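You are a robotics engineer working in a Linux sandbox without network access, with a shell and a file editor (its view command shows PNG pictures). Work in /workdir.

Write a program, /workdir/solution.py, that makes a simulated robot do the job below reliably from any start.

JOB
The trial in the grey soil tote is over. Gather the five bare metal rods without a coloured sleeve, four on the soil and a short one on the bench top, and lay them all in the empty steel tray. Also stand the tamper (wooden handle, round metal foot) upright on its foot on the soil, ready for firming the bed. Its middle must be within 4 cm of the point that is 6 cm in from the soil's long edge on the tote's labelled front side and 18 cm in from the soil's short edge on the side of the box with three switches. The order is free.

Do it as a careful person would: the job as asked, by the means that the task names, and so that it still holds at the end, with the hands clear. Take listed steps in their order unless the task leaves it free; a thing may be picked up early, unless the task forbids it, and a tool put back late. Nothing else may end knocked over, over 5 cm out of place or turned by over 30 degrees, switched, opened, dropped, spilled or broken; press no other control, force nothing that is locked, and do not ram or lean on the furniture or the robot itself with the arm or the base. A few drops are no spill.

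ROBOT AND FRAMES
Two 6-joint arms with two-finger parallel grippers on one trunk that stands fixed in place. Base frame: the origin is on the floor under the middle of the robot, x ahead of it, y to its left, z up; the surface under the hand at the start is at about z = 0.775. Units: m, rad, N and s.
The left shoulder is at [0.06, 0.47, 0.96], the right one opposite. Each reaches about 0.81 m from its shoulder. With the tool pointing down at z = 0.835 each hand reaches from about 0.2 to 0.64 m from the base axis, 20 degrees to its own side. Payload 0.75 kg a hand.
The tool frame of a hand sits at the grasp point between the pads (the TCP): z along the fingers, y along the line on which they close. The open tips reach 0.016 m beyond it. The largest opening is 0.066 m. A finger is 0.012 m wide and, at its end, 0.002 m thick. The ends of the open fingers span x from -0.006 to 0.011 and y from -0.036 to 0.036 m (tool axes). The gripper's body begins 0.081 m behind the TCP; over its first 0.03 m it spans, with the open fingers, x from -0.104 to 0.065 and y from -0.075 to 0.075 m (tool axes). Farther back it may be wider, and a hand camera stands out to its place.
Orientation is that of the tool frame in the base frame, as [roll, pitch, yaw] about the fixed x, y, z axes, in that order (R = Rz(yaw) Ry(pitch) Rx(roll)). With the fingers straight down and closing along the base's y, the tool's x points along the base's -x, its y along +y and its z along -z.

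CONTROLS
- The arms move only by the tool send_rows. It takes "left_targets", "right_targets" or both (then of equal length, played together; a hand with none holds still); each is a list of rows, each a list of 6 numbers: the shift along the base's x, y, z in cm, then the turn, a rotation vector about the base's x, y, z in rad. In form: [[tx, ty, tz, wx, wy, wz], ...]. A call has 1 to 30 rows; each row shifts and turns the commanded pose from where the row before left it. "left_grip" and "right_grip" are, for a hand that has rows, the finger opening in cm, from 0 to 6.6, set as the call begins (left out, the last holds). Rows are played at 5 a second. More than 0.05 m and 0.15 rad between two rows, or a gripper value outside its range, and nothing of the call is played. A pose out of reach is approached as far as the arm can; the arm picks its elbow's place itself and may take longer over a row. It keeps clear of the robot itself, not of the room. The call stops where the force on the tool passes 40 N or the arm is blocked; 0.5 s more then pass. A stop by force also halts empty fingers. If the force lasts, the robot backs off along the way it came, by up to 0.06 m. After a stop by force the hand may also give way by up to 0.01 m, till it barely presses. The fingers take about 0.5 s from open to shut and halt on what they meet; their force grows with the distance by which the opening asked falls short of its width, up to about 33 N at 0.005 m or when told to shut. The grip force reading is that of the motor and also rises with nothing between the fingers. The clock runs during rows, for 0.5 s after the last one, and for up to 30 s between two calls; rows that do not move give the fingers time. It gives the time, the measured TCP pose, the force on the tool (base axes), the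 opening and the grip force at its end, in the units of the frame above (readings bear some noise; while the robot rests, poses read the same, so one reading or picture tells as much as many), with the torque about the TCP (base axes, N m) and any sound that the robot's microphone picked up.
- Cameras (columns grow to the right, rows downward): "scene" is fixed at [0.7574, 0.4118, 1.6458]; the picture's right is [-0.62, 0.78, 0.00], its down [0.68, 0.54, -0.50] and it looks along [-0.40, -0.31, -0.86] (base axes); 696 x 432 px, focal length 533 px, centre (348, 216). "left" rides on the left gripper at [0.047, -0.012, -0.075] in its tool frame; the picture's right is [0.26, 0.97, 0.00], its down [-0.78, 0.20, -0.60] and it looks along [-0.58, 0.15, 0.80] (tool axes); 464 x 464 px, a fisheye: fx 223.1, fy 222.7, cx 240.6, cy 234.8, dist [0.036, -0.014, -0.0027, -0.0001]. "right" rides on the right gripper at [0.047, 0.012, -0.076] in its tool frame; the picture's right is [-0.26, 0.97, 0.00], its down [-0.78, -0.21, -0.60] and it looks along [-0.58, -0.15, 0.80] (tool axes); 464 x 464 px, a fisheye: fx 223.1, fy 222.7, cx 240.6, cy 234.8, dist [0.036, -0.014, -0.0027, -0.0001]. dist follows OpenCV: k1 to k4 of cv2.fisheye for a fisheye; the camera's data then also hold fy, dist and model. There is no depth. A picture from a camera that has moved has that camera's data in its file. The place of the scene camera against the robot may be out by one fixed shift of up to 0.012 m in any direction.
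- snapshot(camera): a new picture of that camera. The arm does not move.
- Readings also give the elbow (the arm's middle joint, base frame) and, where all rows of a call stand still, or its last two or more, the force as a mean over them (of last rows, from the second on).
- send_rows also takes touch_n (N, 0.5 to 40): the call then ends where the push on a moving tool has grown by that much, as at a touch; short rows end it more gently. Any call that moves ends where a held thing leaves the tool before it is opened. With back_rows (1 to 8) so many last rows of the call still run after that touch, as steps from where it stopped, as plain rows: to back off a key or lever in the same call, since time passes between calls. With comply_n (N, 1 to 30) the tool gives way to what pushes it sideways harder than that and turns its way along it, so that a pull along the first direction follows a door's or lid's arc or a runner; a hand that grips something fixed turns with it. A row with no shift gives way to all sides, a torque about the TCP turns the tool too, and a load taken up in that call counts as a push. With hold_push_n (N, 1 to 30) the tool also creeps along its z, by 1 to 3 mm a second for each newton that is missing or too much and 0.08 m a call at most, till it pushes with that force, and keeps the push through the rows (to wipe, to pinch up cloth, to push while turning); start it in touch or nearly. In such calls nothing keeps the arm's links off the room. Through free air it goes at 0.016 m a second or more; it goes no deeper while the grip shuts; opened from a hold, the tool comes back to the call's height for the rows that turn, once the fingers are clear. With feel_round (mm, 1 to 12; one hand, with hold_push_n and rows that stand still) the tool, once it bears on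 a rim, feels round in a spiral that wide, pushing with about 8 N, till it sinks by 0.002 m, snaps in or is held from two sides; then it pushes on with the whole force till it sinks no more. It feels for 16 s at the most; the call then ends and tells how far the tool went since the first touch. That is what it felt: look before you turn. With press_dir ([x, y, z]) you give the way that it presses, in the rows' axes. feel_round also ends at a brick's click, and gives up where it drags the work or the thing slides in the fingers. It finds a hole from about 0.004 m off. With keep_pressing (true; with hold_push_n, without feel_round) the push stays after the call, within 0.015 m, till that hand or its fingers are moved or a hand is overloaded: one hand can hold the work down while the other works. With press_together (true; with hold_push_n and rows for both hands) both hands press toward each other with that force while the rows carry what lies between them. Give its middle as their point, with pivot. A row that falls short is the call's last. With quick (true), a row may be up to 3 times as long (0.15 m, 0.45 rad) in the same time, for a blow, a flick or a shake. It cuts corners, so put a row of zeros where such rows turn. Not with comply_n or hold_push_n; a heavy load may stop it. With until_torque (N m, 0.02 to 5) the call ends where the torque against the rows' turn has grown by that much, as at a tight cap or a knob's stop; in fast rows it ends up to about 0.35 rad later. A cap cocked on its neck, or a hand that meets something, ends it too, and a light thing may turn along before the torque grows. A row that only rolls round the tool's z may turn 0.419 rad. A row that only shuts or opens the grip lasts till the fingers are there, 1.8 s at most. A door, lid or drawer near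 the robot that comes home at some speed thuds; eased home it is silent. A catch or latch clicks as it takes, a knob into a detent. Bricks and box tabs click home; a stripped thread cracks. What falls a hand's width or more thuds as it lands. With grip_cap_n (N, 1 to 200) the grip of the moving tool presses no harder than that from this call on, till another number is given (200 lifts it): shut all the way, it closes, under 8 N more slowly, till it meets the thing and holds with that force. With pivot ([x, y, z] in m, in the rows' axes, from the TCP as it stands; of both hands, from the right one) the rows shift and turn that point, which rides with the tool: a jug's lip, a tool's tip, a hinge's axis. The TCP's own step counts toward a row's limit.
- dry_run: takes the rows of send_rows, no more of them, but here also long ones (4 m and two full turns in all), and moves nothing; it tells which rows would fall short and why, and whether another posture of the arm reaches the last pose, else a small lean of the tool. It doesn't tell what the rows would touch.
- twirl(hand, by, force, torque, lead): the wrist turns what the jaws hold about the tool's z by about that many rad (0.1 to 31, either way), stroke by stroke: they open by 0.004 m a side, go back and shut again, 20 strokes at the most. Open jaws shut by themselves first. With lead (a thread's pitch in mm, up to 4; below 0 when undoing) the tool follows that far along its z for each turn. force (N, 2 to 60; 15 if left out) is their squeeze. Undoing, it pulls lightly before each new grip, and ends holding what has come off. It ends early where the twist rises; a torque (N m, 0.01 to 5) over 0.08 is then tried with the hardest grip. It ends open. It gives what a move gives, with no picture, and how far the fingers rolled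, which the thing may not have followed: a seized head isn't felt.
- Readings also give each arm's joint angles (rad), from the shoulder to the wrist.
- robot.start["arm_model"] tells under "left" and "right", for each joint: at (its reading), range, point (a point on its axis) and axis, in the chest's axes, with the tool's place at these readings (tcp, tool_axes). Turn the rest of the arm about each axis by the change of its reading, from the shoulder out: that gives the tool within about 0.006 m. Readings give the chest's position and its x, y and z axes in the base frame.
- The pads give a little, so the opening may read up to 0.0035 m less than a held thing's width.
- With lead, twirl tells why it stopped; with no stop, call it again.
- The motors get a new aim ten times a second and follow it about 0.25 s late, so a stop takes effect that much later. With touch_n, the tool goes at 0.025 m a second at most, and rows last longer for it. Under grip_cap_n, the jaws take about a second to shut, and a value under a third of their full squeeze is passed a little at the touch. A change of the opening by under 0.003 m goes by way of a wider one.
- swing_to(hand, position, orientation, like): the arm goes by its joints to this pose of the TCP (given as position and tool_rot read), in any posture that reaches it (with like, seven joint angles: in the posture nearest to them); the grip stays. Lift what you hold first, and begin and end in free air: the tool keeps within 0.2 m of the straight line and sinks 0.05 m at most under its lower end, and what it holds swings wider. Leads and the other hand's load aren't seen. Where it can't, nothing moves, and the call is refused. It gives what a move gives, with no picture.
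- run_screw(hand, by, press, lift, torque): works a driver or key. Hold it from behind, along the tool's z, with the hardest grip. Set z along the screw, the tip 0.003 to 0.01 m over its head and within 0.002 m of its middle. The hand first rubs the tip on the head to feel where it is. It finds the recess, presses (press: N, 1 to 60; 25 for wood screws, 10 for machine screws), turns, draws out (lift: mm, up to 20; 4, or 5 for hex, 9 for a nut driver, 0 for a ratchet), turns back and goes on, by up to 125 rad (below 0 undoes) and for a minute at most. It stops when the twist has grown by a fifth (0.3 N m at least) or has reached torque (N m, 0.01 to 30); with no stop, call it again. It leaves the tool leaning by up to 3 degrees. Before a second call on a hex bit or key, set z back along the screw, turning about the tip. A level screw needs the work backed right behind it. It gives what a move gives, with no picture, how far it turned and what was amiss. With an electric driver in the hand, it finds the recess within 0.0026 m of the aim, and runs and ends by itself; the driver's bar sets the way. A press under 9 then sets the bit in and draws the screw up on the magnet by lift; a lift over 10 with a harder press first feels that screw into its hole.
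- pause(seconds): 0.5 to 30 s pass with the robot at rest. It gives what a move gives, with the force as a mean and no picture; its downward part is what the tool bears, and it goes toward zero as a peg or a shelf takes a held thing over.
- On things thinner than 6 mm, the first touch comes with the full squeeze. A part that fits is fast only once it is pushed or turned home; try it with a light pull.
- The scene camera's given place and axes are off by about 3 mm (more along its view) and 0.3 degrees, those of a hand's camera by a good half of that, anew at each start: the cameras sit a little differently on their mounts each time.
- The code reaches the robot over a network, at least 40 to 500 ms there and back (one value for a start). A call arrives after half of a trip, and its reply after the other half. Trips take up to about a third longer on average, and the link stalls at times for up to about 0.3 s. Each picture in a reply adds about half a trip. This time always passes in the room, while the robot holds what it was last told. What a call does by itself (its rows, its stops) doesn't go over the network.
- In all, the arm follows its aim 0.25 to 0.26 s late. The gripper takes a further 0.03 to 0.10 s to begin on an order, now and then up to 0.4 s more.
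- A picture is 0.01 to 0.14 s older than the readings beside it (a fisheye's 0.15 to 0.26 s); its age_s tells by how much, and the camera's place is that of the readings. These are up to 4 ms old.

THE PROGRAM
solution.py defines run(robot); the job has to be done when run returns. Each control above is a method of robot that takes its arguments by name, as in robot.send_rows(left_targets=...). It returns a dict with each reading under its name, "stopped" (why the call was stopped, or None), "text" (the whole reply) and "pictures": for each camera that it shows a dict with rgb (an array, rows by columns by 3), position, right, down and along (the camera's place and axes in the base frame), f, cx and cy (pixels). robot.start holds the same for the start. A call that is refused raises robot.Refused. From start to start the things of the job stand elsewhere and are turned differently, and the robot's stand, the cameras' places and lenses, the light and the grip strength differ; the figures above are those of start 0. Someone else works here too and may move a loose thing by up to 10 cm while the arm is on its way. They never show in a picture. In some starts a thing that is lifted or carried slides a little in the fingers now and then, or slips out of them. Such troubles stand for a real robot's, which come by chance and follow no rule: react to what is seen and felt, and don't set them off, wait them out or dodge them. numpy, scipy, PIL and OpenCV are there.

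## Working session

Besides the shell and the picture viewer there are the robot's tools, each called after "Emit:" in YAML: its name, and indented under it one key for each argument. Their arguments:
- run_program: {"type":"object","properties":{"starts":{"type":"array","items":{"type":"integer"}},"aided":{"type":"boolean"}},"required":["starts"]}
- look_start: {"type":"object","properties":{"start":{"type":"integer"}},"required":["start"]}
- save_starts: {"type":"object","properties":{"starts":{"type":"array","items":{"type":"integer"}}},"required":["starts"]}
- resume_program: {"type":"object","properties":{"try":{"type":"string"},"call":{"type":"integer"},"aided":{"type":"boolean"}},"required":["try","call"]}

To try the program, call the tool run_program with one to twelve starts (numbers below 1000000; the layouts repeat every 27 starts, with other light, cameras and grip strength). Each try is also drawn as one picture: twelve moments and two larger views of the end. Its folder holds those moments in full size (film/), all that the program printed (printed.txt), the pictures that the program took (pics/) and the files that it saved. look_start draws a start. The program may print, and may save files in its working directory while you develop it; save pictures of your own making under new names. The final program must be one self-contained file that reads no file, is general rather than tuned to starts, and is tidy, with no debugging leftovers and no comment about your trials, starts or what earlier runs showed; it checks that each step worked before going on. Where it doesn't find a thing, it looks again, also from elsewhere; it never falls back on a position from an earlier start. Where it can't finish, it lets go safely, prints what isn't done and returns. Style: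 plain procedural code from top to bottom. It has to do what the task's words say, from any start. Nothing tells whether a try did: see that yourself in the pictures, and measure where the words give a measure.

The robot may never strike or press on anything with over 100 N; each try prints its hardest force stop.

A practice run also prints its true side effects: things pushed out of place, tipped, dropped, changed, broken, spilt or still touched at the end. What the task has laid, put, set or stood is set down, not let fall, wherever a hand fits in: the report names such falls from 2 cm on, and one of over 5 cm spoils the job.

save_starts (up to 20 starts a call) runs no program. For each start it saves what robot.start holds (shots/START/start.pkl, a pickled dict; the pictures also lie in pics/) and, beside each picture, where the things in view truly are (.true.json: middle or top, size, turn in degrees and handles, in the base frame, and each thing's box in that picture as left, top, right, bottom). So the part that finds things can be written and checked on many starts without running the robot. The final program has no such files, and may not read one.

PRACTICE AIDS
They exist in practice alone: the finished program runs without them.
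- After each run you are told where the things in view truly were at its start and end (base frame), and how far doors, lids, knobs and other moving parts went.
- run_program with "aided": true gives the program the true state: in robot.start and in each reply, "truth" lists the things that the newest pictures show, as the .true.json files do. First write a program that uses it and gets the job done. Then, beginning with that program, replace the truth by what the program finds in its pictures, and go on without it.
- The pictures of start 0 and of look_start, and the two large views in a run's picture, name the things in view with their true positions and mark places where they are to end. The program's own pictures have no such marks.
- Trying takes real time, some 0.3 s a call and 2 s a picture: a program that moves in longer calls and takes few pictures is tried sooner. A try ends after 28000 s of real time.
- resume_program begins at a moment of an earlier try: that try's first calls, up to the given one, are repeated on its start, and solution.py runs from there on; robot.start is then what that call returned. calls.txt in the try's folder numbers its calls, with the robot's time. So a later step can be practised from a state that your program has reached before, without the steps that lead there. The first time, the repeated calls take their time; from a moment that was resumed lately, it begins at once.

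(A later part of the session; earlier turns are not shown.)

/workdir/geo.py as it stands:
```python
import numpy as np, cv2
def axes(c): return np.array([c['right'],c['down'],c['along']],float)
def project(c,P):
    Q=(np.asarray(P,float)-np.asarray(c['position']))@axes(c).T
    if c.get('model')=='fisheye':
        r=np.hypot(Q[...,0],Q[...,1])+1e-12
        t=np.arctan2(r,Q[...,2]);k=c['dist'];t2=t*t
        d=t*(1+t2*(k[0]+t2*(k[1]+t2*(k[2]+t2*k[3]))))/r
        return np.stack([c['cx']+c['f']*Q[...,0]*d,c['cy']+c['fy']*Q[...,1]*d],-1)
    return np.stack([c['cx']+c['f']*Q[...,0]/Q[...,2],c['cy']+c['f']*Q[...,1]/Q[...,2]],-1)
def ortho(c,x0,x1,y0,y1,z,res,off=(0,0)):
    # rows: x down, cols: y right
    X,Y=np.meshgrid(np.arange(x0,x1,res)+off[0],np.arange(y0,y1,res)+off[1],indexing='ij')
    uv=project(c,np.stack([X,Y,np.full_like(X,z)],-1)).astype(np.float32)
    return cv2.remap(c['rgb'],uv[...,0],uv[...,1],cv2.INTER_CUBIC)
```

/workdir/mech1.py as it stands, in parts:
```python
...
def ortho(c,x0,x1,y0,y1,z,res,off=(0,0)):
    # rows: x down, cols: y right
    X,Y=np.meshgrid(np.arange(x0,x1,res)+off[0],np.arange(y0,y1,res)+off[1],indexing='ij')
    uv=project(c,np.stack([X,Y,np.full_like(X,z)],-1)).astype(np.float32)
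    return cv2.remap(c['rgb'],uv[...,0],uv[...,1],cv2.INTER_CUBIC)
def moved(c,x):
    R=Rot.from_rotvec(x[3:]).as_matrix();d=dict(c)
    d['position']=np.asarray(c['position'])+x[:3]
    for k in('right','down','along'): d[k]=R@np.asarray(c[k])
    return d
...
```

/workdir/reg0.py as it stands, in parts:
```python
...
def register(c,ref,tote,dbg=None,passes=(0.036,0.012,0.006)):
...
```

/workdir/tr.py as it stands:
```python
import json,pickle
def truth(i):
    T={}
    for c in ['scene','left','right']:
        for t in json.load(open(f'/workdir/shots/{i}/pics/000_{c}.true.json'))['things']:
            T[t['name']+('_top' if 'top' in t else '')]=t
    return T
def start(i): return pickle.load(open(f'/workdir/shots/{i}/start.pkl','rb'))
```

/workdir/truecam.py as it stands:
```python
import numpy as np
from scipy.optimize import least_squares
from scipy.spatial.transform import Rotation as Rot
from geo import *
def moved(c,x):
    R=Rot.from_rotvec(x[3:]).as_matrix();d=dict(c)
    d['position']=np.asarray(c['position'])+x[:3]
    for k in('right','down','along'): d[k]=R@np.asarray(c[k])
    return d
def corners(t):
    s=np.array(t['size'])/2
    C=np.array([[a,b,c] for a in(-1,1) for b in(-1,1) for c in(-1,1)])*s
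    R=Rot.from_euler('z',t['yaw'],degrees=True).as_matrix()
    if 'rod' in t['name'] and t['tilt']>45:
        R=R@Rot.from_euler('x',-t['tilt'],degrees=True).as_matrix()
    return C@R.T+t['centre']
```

```bash
cd /workdir && cat > kin.py <<'E'
import numpy as np
from scipy.spatial.transform import Rotation as Rot
UP,FO,HD=0.3059,0.30,0.1998
def ik(p,R,hand='left'):
    sg=1 if hand=='left' else -1
    d=p-HD*R[:,2]-[0.06,0.47*sg,0.96];az=np.arctan2(d[1],d[0]);L=np.linalg.norm(d)
    c=(L*L-UP*UP-FO*FO)/(2*UP*FO);b=np.arccos(np.clip(c,-1,1))
    e1=np.arcsin(d[2]/L)+np.arctan2(FO*np.sin(b),UP+FO*np.cos(b));e2=e1-b
    F=Rot.from_euler('yz',[-e2,az]).as_matrix()
    M=F.T@R@np.array([[0,0,-1.],[0,1,0],[1,0,0]])  # columns: z, y, -x
    q5=np.arccos(M[0,0]);q4=np.arctan2(M[1,0],-M[2,0]);q6=np.arctan2(M[0,1],M[0,2])
    return np.array([-sg*az,np.pi/2-e1-0.1974,b+0.1974,q4,q5,-q6]),L
E
python3 - <<'E'
import pickle;from kin import *
np.set_printoptions(suppress=True,linewidth=200,precision=3)
log,regs=pickle.load(open('runs/004_start2/log.pkl','rb'))
for h,(p,R),r in log[1:18]:
    q=np.array(r['left_joint angles'])[[0,1,3,4,5,6]]
    qm,_=ik(np.array(r['left_position']),Rot.from_euler('xyz',r['left_tool_rot']).as_matrix())
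    qc,L=ik(p,R)
    print(r['time'],'L%.3f'%L,'cmd',qc,'q-cmd',q-qc,'ikchk',np.round(q-qm,3)[[1,2,4]],r['left_contact_force'])
print(log[17][2]['text'])
E
```

```text
6.2 L0.417 cmd [-0.124 -0.38   1.821  0.     1.701 -0.124] q-cmd [-0.012  0.02  -0.018  0.009  0.008 -0.012] ikchk [ 0.001 -0.002  0.   ] [10.7, 0.8, 5.7]
10.1 L0.604 cmd [ 0.261  0.954  0.366 -0.019  1.563  0.328] q-cmd [-0.004 -0.055  0.117  0.047 -0.062 -0.007] ikchk [ 0.004 -0.008  0.004] [-27.9, 8.4, -6.7]
12.6 L0.605 cmd [0.279 1.086 0.313 0.004 1.455 0.328] q-cmd [-0.003 -0.079  0.156 -0.002 -0.08  -0.005] ikchk [ 0.004 -0.009  0.006] [4.8, -1.6, 5.6]
13.5 L0.610 cmd [0.283 1.145 0.197 0.01  1.516 0.33 ] q-cmd [-0.004 -0.056  0.135 -0.013 -0.069 -0.004] ikchk [ 0.006 -0.007  0.004] [-18.8, 5.7, -1.6]
14.5 L0.610 cmd [0.284 1.134 0.197 0.012 1.515 0.331] q-cmd [-0.005 -0.007  0.035 -0.017 -0.023 -0.005] ikchk [ 0.007 -0.014  0.007] [2.5, -0.8, 1.5]
16.3 L0.607 cmd [0.285 1.154 0.197 0.014 1.493 0.333] q-cmd [-0.006 -0.054  0.166 -0.021 -0.085 -0.007] ikchk [-0.001  0.002 -0.004] [23.4, -5.7, 2.7]
17.3 L0.606 cmd [0.286 1.116 0.239 0.014 1.469 0.336] q-cmd [-0.003 -0.044  0.178 -0.024 -0.092 -0.006] ikchk [ 0.005 -0.01   0.005] [31.3, -8.3, -1.2]
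18.2 L0.606 cmd [0.283 1.12  0.197 0.01  1.493 0.336] q-cmd [-0.    -0.071  0.204 -0.013 -0.105 -0.006] ikchk [ 0.005 -0.01   0.005] [-12.2, 3.5, -5.4]
19.0 L0.603 cmd [0.283 1.042 0.404 0.01  1.365 0.337] q-cmd [-0.002 -0.014  0.104 -0.013 -0.054 -0.009] ikchk [ 0.003 -0.004  0.003] [31.8, -8.9, 2.3]
19.8 L0.600 cmd [0.283 1.027 0.465 0.01  1.318 0.337] q-cmd [-0.002 -0.015  0.08  -0.012 -0.039 -0.009] ikchk [ 0.003 -0.002  0.001] [27.8, -8.9, 5.7]
20.5 L0.599 cmd [0.283 1.023 0.49  0.01  1.297 0.338] q-cmd [-0.002 -0.012  0.058 -0.012 -0.03  -0.01 ] ikchk [ 0.006 -0.011  0.006] [24.8, -7.0, 7.4]
21.3 L0.598 cmd [0.283 1.021 0.512 0.01  1.278 0.338] q-cmd [-0.002 -0.014  0.045 -0.012 -0.021 -0.01 ] ikchk [ 0.004 -0.006  0.003] [23.8, -6.5, 9.6]
22.1 L0.597 cmd [0.283 1.019 0.531 0.01  1.26  0.338] q-cmd [-0.004 -0.019  0.041 -0.012 -0.021 -0.01 ] ikchk [ 0.004 -0.006  0.002] [17.5, -4.7, 11.0]
23.9 L0.597 cmd [0.283 1.019 0.531 0.01  1.26  0.338] q-cmd [-0.002 -0.019  0.05  -0.013 -0.031 -0.01 ] ikchk [ 0.004 -0.007  0.004] [13.6, -4.1, 6.8]
25.1 L0.621 cmd [ 0.273  1.035  0.197 -0.015  1.615  0.316] q-cmd [ 0.003 -0.004  0.129  0.025 -0.135  0.003] ikchk [ 0.008 -0.016  0.009] [-18.8, 4.7, -2.1]
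25.9 L0.640 cmd [ 0.271  0.978  0.197 -0.02   1.683  0.313] q-cmd [ 0.003  0.062  0.096  0.032 -0.179  0.005] ikchk [-0.006  0.011 -0.006] [-13.1, 3.3, -2.2]
28.6 L0.564 cmd [0.783 0.658 0.942 0.233 1.427 1.071] q-cmd [-0.307  0.065  0.044 -0.387 -0.286 -0.389] ikchk [ 0.003 -0.002 -0.   ] [-8.0, 4.3, -2.2]
time: 28.6
left_position: [0.604, 0.2202, 0.9155]
left_tool_rot: [-3.077, 0.321, -2.967]
left_contact_force: [-8.0, 4.3, -2.2]
left_moment: [-0.27, -0.62, 0.01]
left_finger_gap: 0.0002
left_gripper_force: 0.0
left_joint angles: [0.476, 0.723, 0.0, 0.986, -0.154, 1.141, 0.682]
left_elbow: [0.277, 0.3618, 1.146]
right_position: [0.2508, -0.4494, 1.105]
right_tool_rot: [3.122, -0.003, 3.14]
right_contact_force: [3.4, 2.5, 4.3]
right_moment: [-0.08, 0.21, -0.04]
right_finger_gap: 0.0661
right_gripper_force: 0.1
right_joint angles: [0.087, -0.538, 0.0, 1.918, 0.021, 1.763, 0.093]
right_elbow: [-0.0419, -0.4816, 1.2472]
left joints allow a turn about the tool's z of: [3.665, -2.269]
chest position: [0.0002, -0.0001, 0.9602]
chest axes: [[1.0, 0.0, -0.0003], [0.0, 1.0, 0.0001], [0.0003, -0.0001, 1.0]]
stops so far: 1, the hardest at 53 N
stopped in row 7 (left hand): the force on the tool passed its limit at 53 N (the readings are from after the stop); the commanded pose is now the measured one
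```

```bash
cd /workdir && { cat kin.py; cat <<'E'
import pickle
def tool(yaw, pitch, roll=0.0):
    return Rot.from_euler('z', yaw).as_matrix() @ Rot.from_euler('x', roll).as_matrix() @ Rot.from_euler('y', -pitch).as_matrix() @ np.diag([-1., 1, -1])
def run(robot):
    np.set_printoptions(suppress=True,linewidth=200,precision=3)
    s = robot.start; log=[]
    cmd = {h: (np.array(s[h + '_position']), Rot.from_euler('xyz', s[h + '_tool_rot']).as_matrix()) for h in ('left', 'right')}
    def raw(h, p, R, step=0.03, still=0, tag='', **kw):
        p0, R0 = cmd[h]
        d = np.array(p) - p0; w = Rot.from_matrix(R @ R0.T).as_rotvec()
        n = int(max(1, np.ceil(np.linalg.norm(d) / step), np.ceil(np.linalg.norm(w) / 0.12)))
        rows = [list(d * 100 / n) + list(w / n)] * n + [[0]*6]*still
        r = robot.send_rows(**{h + '_targets': rows}, **kw)
        cmd[h] = (np.array(p), R)
        rep(r,h,tag)
        if r['stopped']: cmd[h]=(np.array(r[h+'_position']),Rot.from_euler('xyz', r[h + '_tool_rot']).as_matrix())
    def rep(r,h,tag):
        p,R=cmd[h]
        pm,Rm=np.array(r[h+'_position']),Rot.from_euler('xyz', r[h + '_tool_rot']).as_matrix()
        qc,L=ik(p,R,h);qm,_=ik(pm,Rm,h)
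        log.append((tag,h,cmd[h],{k:v for k,v in r.items() if k!='pictures'}))
        print('%5.1f %-6s'%(r['time'],tag),p,'L%.3f'%L,'e',np.round((pm-p)*1000,1),'dq',np.round((qm-qc)*1000).astype(int),np.round(r[h+'_contact_force']).astype(int),r['stopped'] or '')
    raw('right', [0.25, -0.45, 1.1], tool(0, 0))
    for x in (0.50,0.62,0.645):
        R=tool(0,0.5)
        raw('left',[x-0.03,0.2,1.03],R,tag='go')
        raw('left',[x,0.2,0.97],R,tag='down')
        rep(robot.pause(seconds=2),'left','pause')
        raw('left',[x,0.2,0.97],R,tag='zero')
        for z in (0.96,0.95,0.955,0.96,0.97,0.98,0.99): raw('left',[x,0.2,z],R,tag='z')
        rep(robot.pause(seconds=2),'left','pause')
        raw('left',[x,0.2,0.95],R,tag='z',step=0.005)
        for y in (0.202,0.204,0.208,0.204,0.2,0.196): raw('left',[x,y,0.95],R,tag='y')
        raw('left',[x,0.2,0.95],R,tag='touch',touch_n=10)
    pickle.dump(log,open('log.pkl','wb'))
E
} > solution.py
```

```text
(no output)
```

Emit:
run_program:
  starts: [2]

```text
start 2: the program ran to its end; ended at 70 s after 61 calls; force stops 0; side effects: none; picture: runs/005_start2/film.png
truly, at the start (base frame, m): top metal rod middle [0.672, 0.306, 0.856], turned -87.0 degrees; steel tray top [0.444, 0.221, 0.778], turned 106.0 degrees; thick metal rod middle [0.675, 0.251, 0.857], turned -92.0 degrees; long metal rod middle [0.68, 0.19, 0.858], turned -86.0 degrees; bottom metal rod middle [0.676, 0.158, 0.857], turned -91.0 degrees; short metal rod middle [0.444, -0.017, 0.785], turned -90.0 degrees; soil tamper middle [0.328, -0.012, 0.842], turned -102.0 degrees; near soil patch top [0.655, 0.26, 0.848], turned -90.0 degrees; steel tray middle [0.444, 0.221, 0.787], turned 106.0 degrees
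truly, at the end (base frame, m): top metal rod middle [0.672, 0.306, 0.856], turned -87.0 degrees; steel tray top [0.444, 0.221, 0.778], turned 106.0 degrees; thick metal rod middle [0.675, 0.251, 0.857], turned -92.0 degrees; long metal rod middle [0.68, 0.19, 0.858], turned -86.0 degrees; bottom metal rod middle [0.676, 0.158, 0.857], turned -91.0 degrees; short metal rod middle [0.444, -0.017, 0.785], turned -90.0 degrees; soil tamper middle [0.328, -0.012, 0.842], turned -102.0 degrees; near soil patch top [0.655, 0.26, 0.848], turned -90.0 degrees; steel tray middle [0.444, 0.221, 0.787], turned 106.0 degrees; soil probe middle [0.66, 0.6, 0.785], turned 0.0 degrees; hand rake middle [0.893, 0.545, 0.796], turned 0.0 degrees
4 e [-1.6  2.4 -2.8] dq [ -4 -11  29  -3 -18  -5] [-18  11  -4] 
 47.7 touch  [0.62 0.2  0.95] L0.562 e [-2.  -0.7 -5.7] dq [  2  -1  20   1 -14   4] [12 -7  4] stopped in row 1 (left hand): the force on the tool changed by as much as was asked; the commanded pose now lies on the row's line, as far along as the tool got
 48.8 go     [0.615 0.2   1.03 ] L0.586 e [-1.   0.7  1.5] dq [-1 -6  5 -1  1 -2] [-14  10  -8] 
 50.0 down   [0.645 0.2   0.97 ] L0.589 e [-2.7 -1.5  6.7] dq [ 4 -8 -8 -2 16 -1] [-23  12  -5] 
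 52.5 pause  [0.645 0.2   0.97 ] L0.589 e [-1.7 -1.4  7.1] dq [ 3 -7 -9 -2 12 -2] [-20  10  -3] 
 53.3 zero   [0.645 0.2   0.97 ] L0.589 e [-1.5 -1.4  7.2] dq [  3  -6 -12  -2  13  -3] [-20  10  -3] 
 54.1 z      [0.645 0.2   0.96 ] L0.586 e [-0.6 -2.   4.2] dq [  2  -1 -12  -6   9  -8] [11 -7  5] 
 55.0 z      [0.645 0.2   0.95 ] L0.583 e [-0.6 -1.8  0.8] dq [  1   4 -11  -6   8  -8] [ 6 -4  2] 
 55.8 z      [0.645 0.2   0.955] L0.584 e [-0.5 -1.5  0. ] dq [ 1  2 -5 -6  3 -3] [-19  10  -6] 
 56.5 z      [0.645 0.2   0.96 ] L0.586 e [-0.3 -1.2  3. ] dq [ 1  0 -9 -3  6 -3] [-20  11  -6] 
 57.3 z      [0.645 0.2   0.97 ] L0.589 e [ 0.  -1.3  8.1] dq [  1  -4 -18  -2  11  -3] [-25  14  -6] 
 58.1 z      [0.645 0.2   0.98 ] L0.592 e [-0.3 -1.1  8.4] dq [  1  -4 -18  -2  12  -3] [-26  13  -6] 
 58.8 z      [0.645 0.2   0.99 ] L0.595 e [-0.1 -1.   7.7] dq [  1  -2 -20  -2  12  -3] [-26  14  -7] 
 61.4 pause  [0.645 0.2   0.99 ] L0.595 e [ 0.1 -1.1  8.2] dq [  1   1 -28  -2  16  -4] [-22  12  -6] 
 63.8 z      [0.645 0.2   0.95 ] L0.583 e [  0.3  -1.7 -13.2] dq [  1  35 -30  -7  19  -9] [ 28 -16   3] 
 64.5 y      [0.645 0.202 0.95 ] L0.582 e [  0.4  -3.5 -13.3] dq [  3  41 -40  -7  25  -7] [ 26 -15   2] 
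 65.3 y      [0.645 0.204 0.95 ] L0.581 e [ -0.9  -3.2 -15. ] dq [  4  35 -24  -5  17  -4] [ 30 -16   2] 
 66.0 y      [0.645 0.208 0.95 ] L0.579 e [ -1.1  -2.8 -15.2] dq [  4  33 -19  -4  15  -1] [ 28 -16   1] 
 66.8 y      [0.645 0.204 0.95 ] L0.581 e [ -0.6   0.9 -12.4] dq [-2 19  0 -6  3 -7] [-5  4 -7] 
 67.6 y      [0.645 0.2   0.95 ] L0.583 e [-0.1  1.1 -5.2] dq [-3  7  1 -6  2 -8] [-13   7  -5] 
 68.3 y      [0.645 0.196 0.95 ] L0.585 e [-0.5  0.8  1.9] dq [-2 -7  6 -6 -1 -6] [-19  12  -6] 
 69.5 touch  [0.645 0.2   0.95 ] L0.583 e [-0.3 -2.9  3.2] dq [  3   6 -22  -5  15  -4] [-16  10  -5] stopped in row 1 (left hand): the force on the tool changed by as much as was asked; the commanded pose now lies on the row's line, as far along as the tool got
```

```bash
cd /workdir && cat runs/005*/printed.txt | head -42
```

```text
  3.6        [ 0.25 -0.45  1.1 ] L0.390 e [3.5 2.  6.1] dq [ -7  13 -29  16  12   6] [10  3  8] 
  5.3 go     [0.47 0.2  1.03] L0.481 e [-1.8  2.8 -1.2] dq [-3 -9 16 -3 -5 -5] [-6  6  0] 
  6.5 down   [0.5  0.2  0.97] L0.475 e [-0.8 -2.7  2.5] dq [ 5 -4 -1  1 -2 -1] [0 0 4] 
  9.1 pause  [0.5  0.2  0.97] L0.475 e [-0.3 -2.5  1.2] dq [ 5 -1 -1  3 -4  1] [-2  1  4] 
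  9.8 zero   [0.5  0.2  0.97] L0.475 e [-0.3 -2.5  1. ] dq [ 5  0 -2  2 -3  0] [-2  1  4] 
 10.6 z      [0.5  0.2  0.96] L0.471 e [-0.5 -2.1  2.7] dq [ 4 -6  2  3 -7  1] [ 0 -2  7] 
 11.4 z      [0.5  0.2  0.95] L0.468 e [-1.4 -1.7  2.3] dq [ 5 -8  7  6 -7  5] [ 1 -2  6] 
 12.1 z      [0.5   0.2   0.955] L0.469 e [-2.1 -0.6 -3.2] dq [  4  -3  18   7 -17   6] [-7  5 -2] 
 12.9 z      [0.5  0.2  0.96] L0.471 e [-2.8  0.6 -7.9] dq [  3   2  24   8 -19   8] [-9  6 -4] 
 13.7 z      [0.5  0.2  0.97] L0.475 e [ -3.6   0.7 -14.2] dq [  5  11  29  11 -21  12] [-5  4 -5] 
 14.4 z      [0.5  0.2  0.98] L0.479 e [ -4.3   1.3 -21.3] dq [  4  20  37   9 -26   9] [ 1  0 -8] 
 15.2 z      [0.5  0.2  0.99] L0.483 e [ -2.8   0.4 -21.3] dq [  3  24  30   8 -23   6] [ 0 -1 -9] 
 17.7 pause  [0.5  0.2  0.99] L0.483 e [ -2.7   0.4 -19.3] dq [  3  20  29   6 -23   5] [ 3 -4 -6] 
 20.2 z      [0.5  0.2  0.95] L0.468 e [-2.5  1.   2.7] dq [  2 -16  17   5 -10   2] [ 1 -1  6] 
 21.0 y      [0.5   0.202 0.95 ] L0.467 e [-2.6 -0.9  2.4] dq [  6 -11  11   8  -6   7] [0 1 3] 
 21.7 y      [0.5   0.204 0.95 ] L0.465 e [-1.9  0.2  0.2] dq [ 4 -7 12  8 -6  7] [ 3 -4  5] 
 22.5 y      [0.5   0.208 0.95 ] L0.463 e [-1.9  0.  -2.6] dq [ 4  0  9  7 -3  7] [ 5 -6  4] 
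 23.3 y      [0.5   0.204 0.95 ] L0.465 e [-2.8  2.5 -2.9] dq [ 0 -7 20  5 -9  2] [-6  5 -1] 
 24.0 y      [0.5  0.2  0.95] L0.468 e [-3.   2.4  0. ] dq [  0 -13  20   2  -8   0] [-11  10  -2] 
 24.8 y      [0.5   0.196 0.95 ] L0.470 e [-2.9  2.8  0. ] dq [ -1 -14  23   2 -11  -2] [-12  11  -1] 
 25.6 touch  [0.5  0.2  0.95] L0.468 e [-2.5 -0.8 -0.4] dq [ 5 -5 10  6 -4  7] [-2  1  2] 
 27.1 go     [0.59 0.2  1.03] L0.567 e [-2.  -1.  -3.8] dq [  3  -9  28   2 -20   2] [-19  12  -7] 
 28.3 down   [0.62 0.2  0.97] L0.568 e [-2.7  2.1 -2.1] dq [-1 -8 18 -1  0 -4] [-19  10  -3] 
 30.8 pause  [0.62 0.2  0.97] L0.568 e [-2.   1.8 -1.9] dq [-1 -7 17  0 -3 -4] [-16   9  -2] 
 31.6 zero   [0.62 0.2  0.97] L0.568 e [-1.9  1.8 -1.9] dq [-1 -6 16  0 -3 -4] [-16   8  -2] 
 32.4 z      [0.62 0.2  0.96] L0.565 e [-0.6  0.7  1.7] dq [ -2  -8   9  -5  -5 -11] [ 3 -1  5] 
 33.1 z      [0.62 0.2  0.95] L0.562 e [-1.5  1.4  0.5] dq [ -2 -10  16  -3  -7  -6] [ 4 -3  5] 
 33.9 z      [0.62  0.2   0.955] L0.563 e [-2.1  1.5 -5.1] dq [ -1  -8  30  -1 -19  -1] [-19  11  -4] 
 34.7 z      [0.62 0.2  0.96] L0.565 e [-1.8  1.8 -5.6] dq [ -1  -8  32   3 -22   5] [-19  10  -4] 
 35.4 z      [0.62 0.2  0.97] L0.568 e [-2.2  2.  -7.9] dq [ -1  -4  31   3 -17   3] [-17   9  -4] 
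 36.2 z      [0.62 0.2  0.98] L0.571 e [-1.8  1.8 -7.7] dq [ -1  -6  35   2 -21   2] [-17  11  -5] 
 37.0 z      [0.62 0.2  0.99] L0.575 e [-0.6  1.2 -3.3] dq [ -2  -6  21   0 -14  -1] [-21  13  -5] 
 39.5 pause  [0.62 0.2  0.99] L0.575 e [-0.4  1.  -2.8] dq [ -1  -7  21   1 -16  -1] [-18  11  -6] 
 41.9 z      [0.62 0.2  0.95] L0.562 e [-2.6  1.2 -4. ] dq [  0  -7  24   0 -11  -1] [ 8 -4  4] 
 42.6 y      [0.62  0.202 0.95 ] L0.561 e [-2.7 -0.4 -6. ] dq [  2  -2  22   0 -12   1] [ 7 -6  5] 
 43.4 y      [0.62  0.204 0.95 ] L0.560 e [-2.8 -1.  -7.3] dq [  4   1  19   3 -10   6] [10 -7  5] 
 44.2 y      [0.62  0.208 0.95 ] L0.558 e [ -2.1   0.  -12.9] dq [  2  12  16   2 -10   3] [ 14 -10   3] 
 44.9 y      [0.62  0.204 0.95 ] L0.560 e [ -2.1   4.  -12.9] dq [ -5   3  33   0 -18  -1] [-10   6  -6] 
 45.7 y      [0.62 0.2  0.95] L0.562 e [-2.7  2.8 -7.1] dq [ -3  -8  36  -2 -21  -3] [-15  10  -4] 
 46.5 y      [0.62  0.196 0.95 ] L0.564 e [-1.6  2.4 -2.8] dq [ -4 -11  29  -3 -18  -5] [-18  11  -4] 
 47.7 touch  [0.62 0.2  0.95] L0.562 e [-2.  -0.7 -5.7] dq [  2  -1  20   1 -14   4] [12 -7  4] stopped in row 1 (left hand): the force on the tool changed by as much as was asked; the commanded pose now lies on the row's line, as far along as the tool got
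 48.8 go     [0.615 0.2   1.03 ] L0.586 e [-1.   0.7  1.5] dq [-1 -6  5 -1  1 -2] [-14  10  -8] 
```

```bash
cd /workdir && cat > tau.py <<'E'
import pickle;from kin import *
def tau(q,p,F,M,hand='left'):
    az=-q[0];S=np.array([0.06,0.47,0.96]);h=np.array([np.cos(az),np.sin(az),0]);ax=np.array([-np.sin(az),np.cos(az),0])
    e1=np.pi/2-0.1974-q[1];E=S+UP*(h*np.cos(e1)+np.array([0,0,1])*np.sin(e1));e2=e1-(q[2]-0.1974);f=h*np.cos(e2)+np.array([0,0,1])*np.sin(e2);W=E+FO*f
    a5=Rot.from_rotvec(f*q[3]).apply(ax)
    return np.array([a@(np.cross(p-o,F)+M) for a,o in((np.array([0,0,-1.]),S),(ax,S),(ax,E),(f,W),(a5,W))])
E
python3 - <<'E'
from tau import *
np.set_printoptions(suppress=True,linewidth=200,precision=2)
log=pickle.load(open('runs/005_start2/log.pkl','rb'))
for tag,h,(p,R),r in log[1:]:
    pm=np.array(r['left_position'])
    qm,_=ik(pm,Rot.from_euler('xyz',r['left_tool_rot']).as_matrix())
    qc,L=ik(p,R)
    t=tau(qm,pm,np.array(r['left_contact_force']),np.array(r['left_moment']))
    if r['time']<26 or r['time']>48: print('%5.1f %-5s'%(r['time'],tag),'cmd',np.round(qc[1:3]*1000).astype(int),'q',np.round(qm[1:3]*1000).astype(int),'dq',np.round((qm-qc)[1:3]*1000).astype(int),'tau',t[1:3])
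E
```

```text
  5.3 go    cmd [ 194 1502] q [ 185 1518] dq [-9 16] tau [-0.53  1.99]
  6.5 down  cmd [ 311 1536] q [ 307 1535] dq [-4 -1] tau [-1.85 -1.21]
  9.1 pause cmd [ 311 1536] q [ 310 1535] dq [-1 -1] tau [-1.55 -0.47]
  9.8 zero  cmd [ 311 1536] q [ 311 1535] dq [ 0 -2] tau [-1.86 -0.6 ]
 10.6 z     cmd [ 320 1557] q [ 315 1559] dq [-6  2] tau [-3.14 -2.53]
 11.4 z     cmd [ 331 1576] q [ 323 1582] dq [-8  7] tau [-2.6  -2.24]
 12.1 z     cmd [ 326 1566] q [ 322 1584] dq [-3 18] tau [0.58 2.56]
 12.9 z     cmd [ 320 1557] q [ 323 1580] dq [ 2 24] tau [1.87 4.08]
 13.7 z     cmd [ 311 1536] q [ 322 1565] dq [11 29] tau [2.28 3.1 ]
 14.4 z     cmd [ 302 1515] q [ 322 1552] dq [20 37] tau [3.95 2.5 ]
 15.2 z     cmd [ 294 1492] q [ 318 1523] dq [24 30] tau [4.11 2.62]
 17.7 pause cmd [ 294 1492] q [ 315 1522] dq [20 29] tau [2.91 0.61]
 20.2 z     cmd [ 331 1576] q [ 315 1593] dq [-16  17] tau [-2.48 -1.99]
 21.0 y     cmd [ 327 1581] q [ 316 1593] dq [-11  11] tau [-1.56 -0.88]
 21.7 y     cmd [ 323 1587] q [ 316 1599] dq [-7 12] tau [-2.19 -2.89]
 22.5 y     cmd [ 316 1599] q [ 316 1608] dq [0 9] tau [-1.51 -2.96]
 23.3 y     cmd [ 323 1587] q [ 317 1607] dq [-7 20] tau [0.36 2.27]
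 24.0 y     cmd [ 331 1576] q [ 318 1596] dq [-13  20] tau [1.07 4.63]
 24.8 y     cmd [ 339 1563] q [ 325 1586] dq [-14  23] tau [0.46 4.52]
 25.6 touch cmd [ 331 1576] q [ 326 1585] dq [-5 10] tau [-0.81  0.09]
 48.8 go    cmd [690 705] q [685 710] dq [-6  5] tau [3.48 4.94]
 50.0 down  cmd [817 675] q [809 666] dq [-8 -8] tau [3.28 6.19]
 52.5 pause cmd [817 675] q [809 666] dq [-7 -9] tau [1.87 4.77]
 53.3 zero  cmd [817 675] q [811 663] dq [ -6 -12] tau [2.02 4.78]
 54.1 z     cmd [813 716] q [812 704] dq [ -1 -12] tau [-2.91 -3.66]
 55.0 z     cmd [811 752] q [815 742] dq [  4 -11] tau [-1.13 -1.71]
 55.8 z     cmd [811 735] q [814 730] dq [ 2 -5] tau [3.42 5.39]
 56.5 z     cmd [813 716] q [812 707] dq [ 0 -9] tau [3.34 5.44]
 57.3 z     cmd [817 675] q [813 657] dq [ -4 -18] tau [2.73 6.02]
 58.1 z     cmd [824 628] q [820 610] dq [ -4 -18] tau [2.86 5.9 ]
 58.8 z     cmd [836 572] q [834 551] dq [ -2 -20] tau [3.13 5.9 ]
 61.4 pause cmd [836 572] q [837 544] dq [  1 -28] tau [2.44 4.84]
 63.8 z     cmd [811 752] q [846 723] dq [ 35 -30] tau [-2.09 -6.28]
 64.5 y     cmd [805 763] q [846 723] dq [ 41 -40] tau [-1.5  -5.65]
 65.3 y     cmd [799 774] q [834 750] dq [ 35 -24] tau [-1.44 -6.39]
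 66.0 y     cmd [788 795] q [821 776] dq [ 33 -19] tau [-1.3  -6.05]
 66.8 y     cmd [799 774] q [818 774] dq [19  0] tau [4.31 3.49]
 67.6 y     cmd [811 752] q [818 753] dq [7 1] tau [3.29 4.32]
 68.3 y     cmd [823 729] q [816 736] dq [-7  6] tau [3.55 5.64]
 69.5 touch cmd [811 752] q [817 731] dq [  6 -22] tau [3.01 4.8 ]
```

```bash
cd /workdir && python3 - <<'E'
from reg0 import *;from montage import montage;import pickle,time
log=pickle.load(open('runs/003_start0/log.pkl','rb'))
ref=log[0]['pictures']['scene'];ims=[]
L=[r['pictures']['left'] for r in log if 'left' in r['pictures']]
def grid(o,x0,y0,res):
    o=o[...,::-1].copy()
    for x in np.arange(np.ceil(x0*100)/100,x0+o.shape[0]*res,0.01):
        v=int(round((x-x0)/res));cv2.line(o,(0,v),(8,v),(0,255,0));cv2.putText(o,'%d'%round(x*100),(9,v+4),0,0.35,(0,255,0))
    for y in np.arange(np.ceil(y0*100)/100,y0+o.shape[1]*res,0.01):
        v=int(round((y-y0)/res));cv2.line(o,(v,0),(v,8),(0,255,0));cv2.putText(o,'%d'%round(y*100),(v-6,20),0,0.35,(0,255,0))
    return o
for k,box,z in((1,(0.53,0.72,0.08,0.29),0.857),(3,(0.53,0.72,0.08,0.29),0.857),(6,(0.3,0.49,-0.11,-0.02),0.785)):
    c=L[k];x,*q=register(c,ref,(0.74,0.095));c=moved(c,x)
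    ims.append(grid(ortho(c,*box,z,0.0003),box[0],box[2],0.0003))
cv2.imwrite('v/a.png',np.hstack(ims))
E
```

```text
(no output)
```

View /workdir/v/a.png

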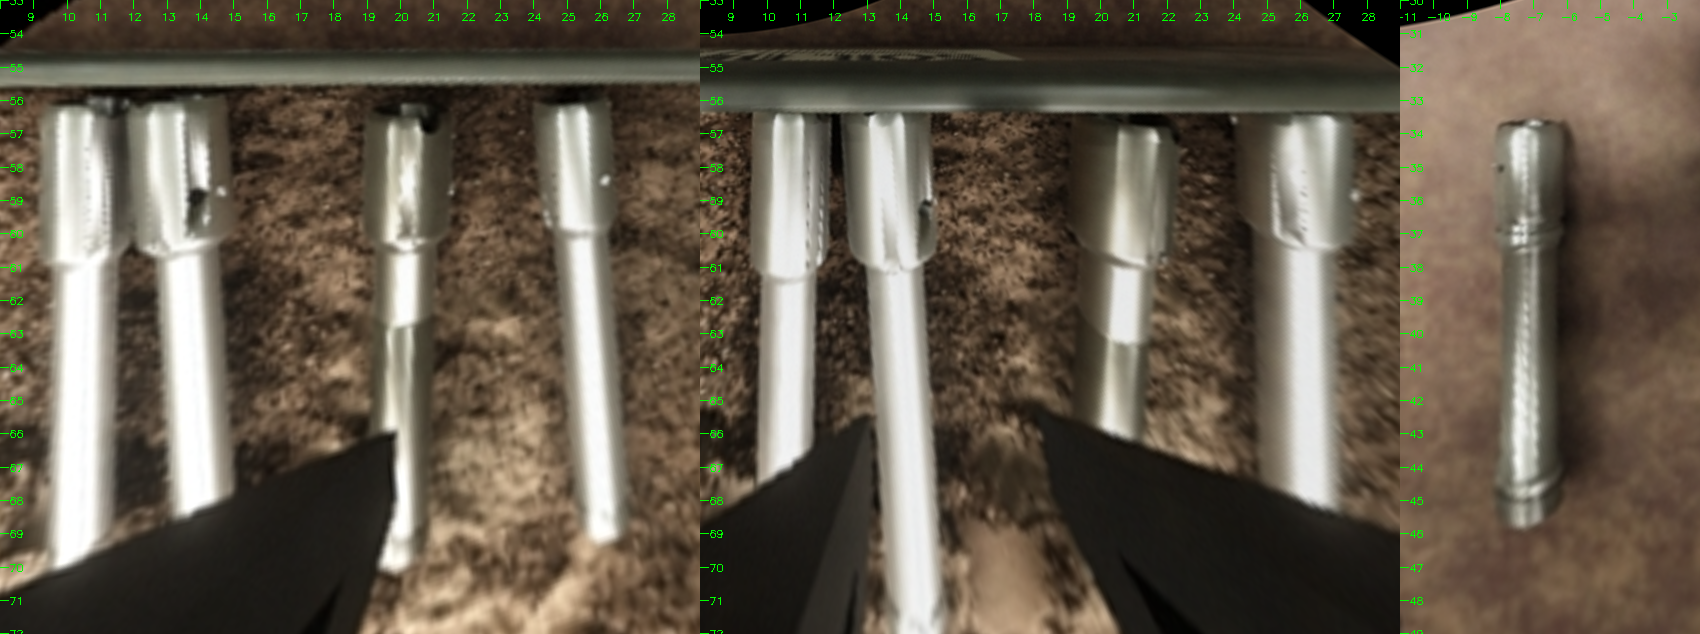

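```bash
cd /workdir && python3 - <<'E'
from geo import *;import pickle
from scipy.spatial.transform import Rotation as Rot
from tr import *
ims=[]
s=start(5);c=s['pictures']['left'];p=np.array(s['left_position']);R=Rot.from_euler('xyz',s['left_tool_rot']).as_matrix()
print((c['position']-p)@R, axes(c)@R)
res=0.0002
for y in(-0.033,0.033):
    Z,X=np.meshgrid(np.arange(-0.09,0.03,res),np.arange(-0.05,0.04,res),indexing='ij')
    uv=project(c,np.stack([X,np.full_like(X,y),Z],-1)@R.T+p).astype(np.float32)
    o=cv2.remap(c['rgb'],uv[...,0],uv[...,1],cv2.INTER_CUBIC)[...,::-1]
    o=np.clip((o/255.)**0.5*330,0,255).astype(np.uint8).copy()
    for z in np.arange(-0.08,0.03,0.01): v=int((z+0.09)/res);cv2.line(o,(0,v),(450,v),(0,120,0));cv2.putText(o,'%d'%round(z*1000),(0,v),0,0.4,(0,255,0))
    for x in np.arange(-0.04,0.04,0.01): v=int((x+0.05)/res);cv2.line(o,(v,0),(v,600),(0,120,0));cv2.putText(o,'%d'%round(x*1000),(v,12),0,0.4,(0,255,0))
    ims.append(o)
Z,Y=np.meshgrid(np.arange(-0.09,0.03,res),np.arange(-0.08,0.09,res),indexing='ij')
uv=project(c,np.stack([0.011+0*Z,Y,Z],-1)@R.T+p).astype(np.float32)
o=cv2.remap(c['rgb'],uv[...,0],uv[...,1],cv2.INTER_CUBIC)[...,::-1];o=np.clip((o/255.)**0.5*330,0,255).astype(np.uint8).copy()
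for z in np.arange(-0.08,0.03,0.01): v=int((z+0.09)/res);cv2.line(o,(0,v),(850,v),(0,120,0))
for x in np.arange(-0.07,0.09,0.01): v=int((x+0.08)/res);cv2.line(o,(v,0),(v,600),(0,120,0));cv2.putText(o,'%d'%round(x*1000),(v,12),0,0.4,(0,255,0))
ims.append(o)
cv2.imwrite('v/a.png',np.hstack(ims))
E
```

```text
[ 0.04755319 -0.01340611 -0.07491182] [[ 0.25746807  0.96630335 -0.00164115]
 [-0.77670661  0.20598152 -0.59515479]
 [-0.57477222  0.15462317  0.80359688]]
```

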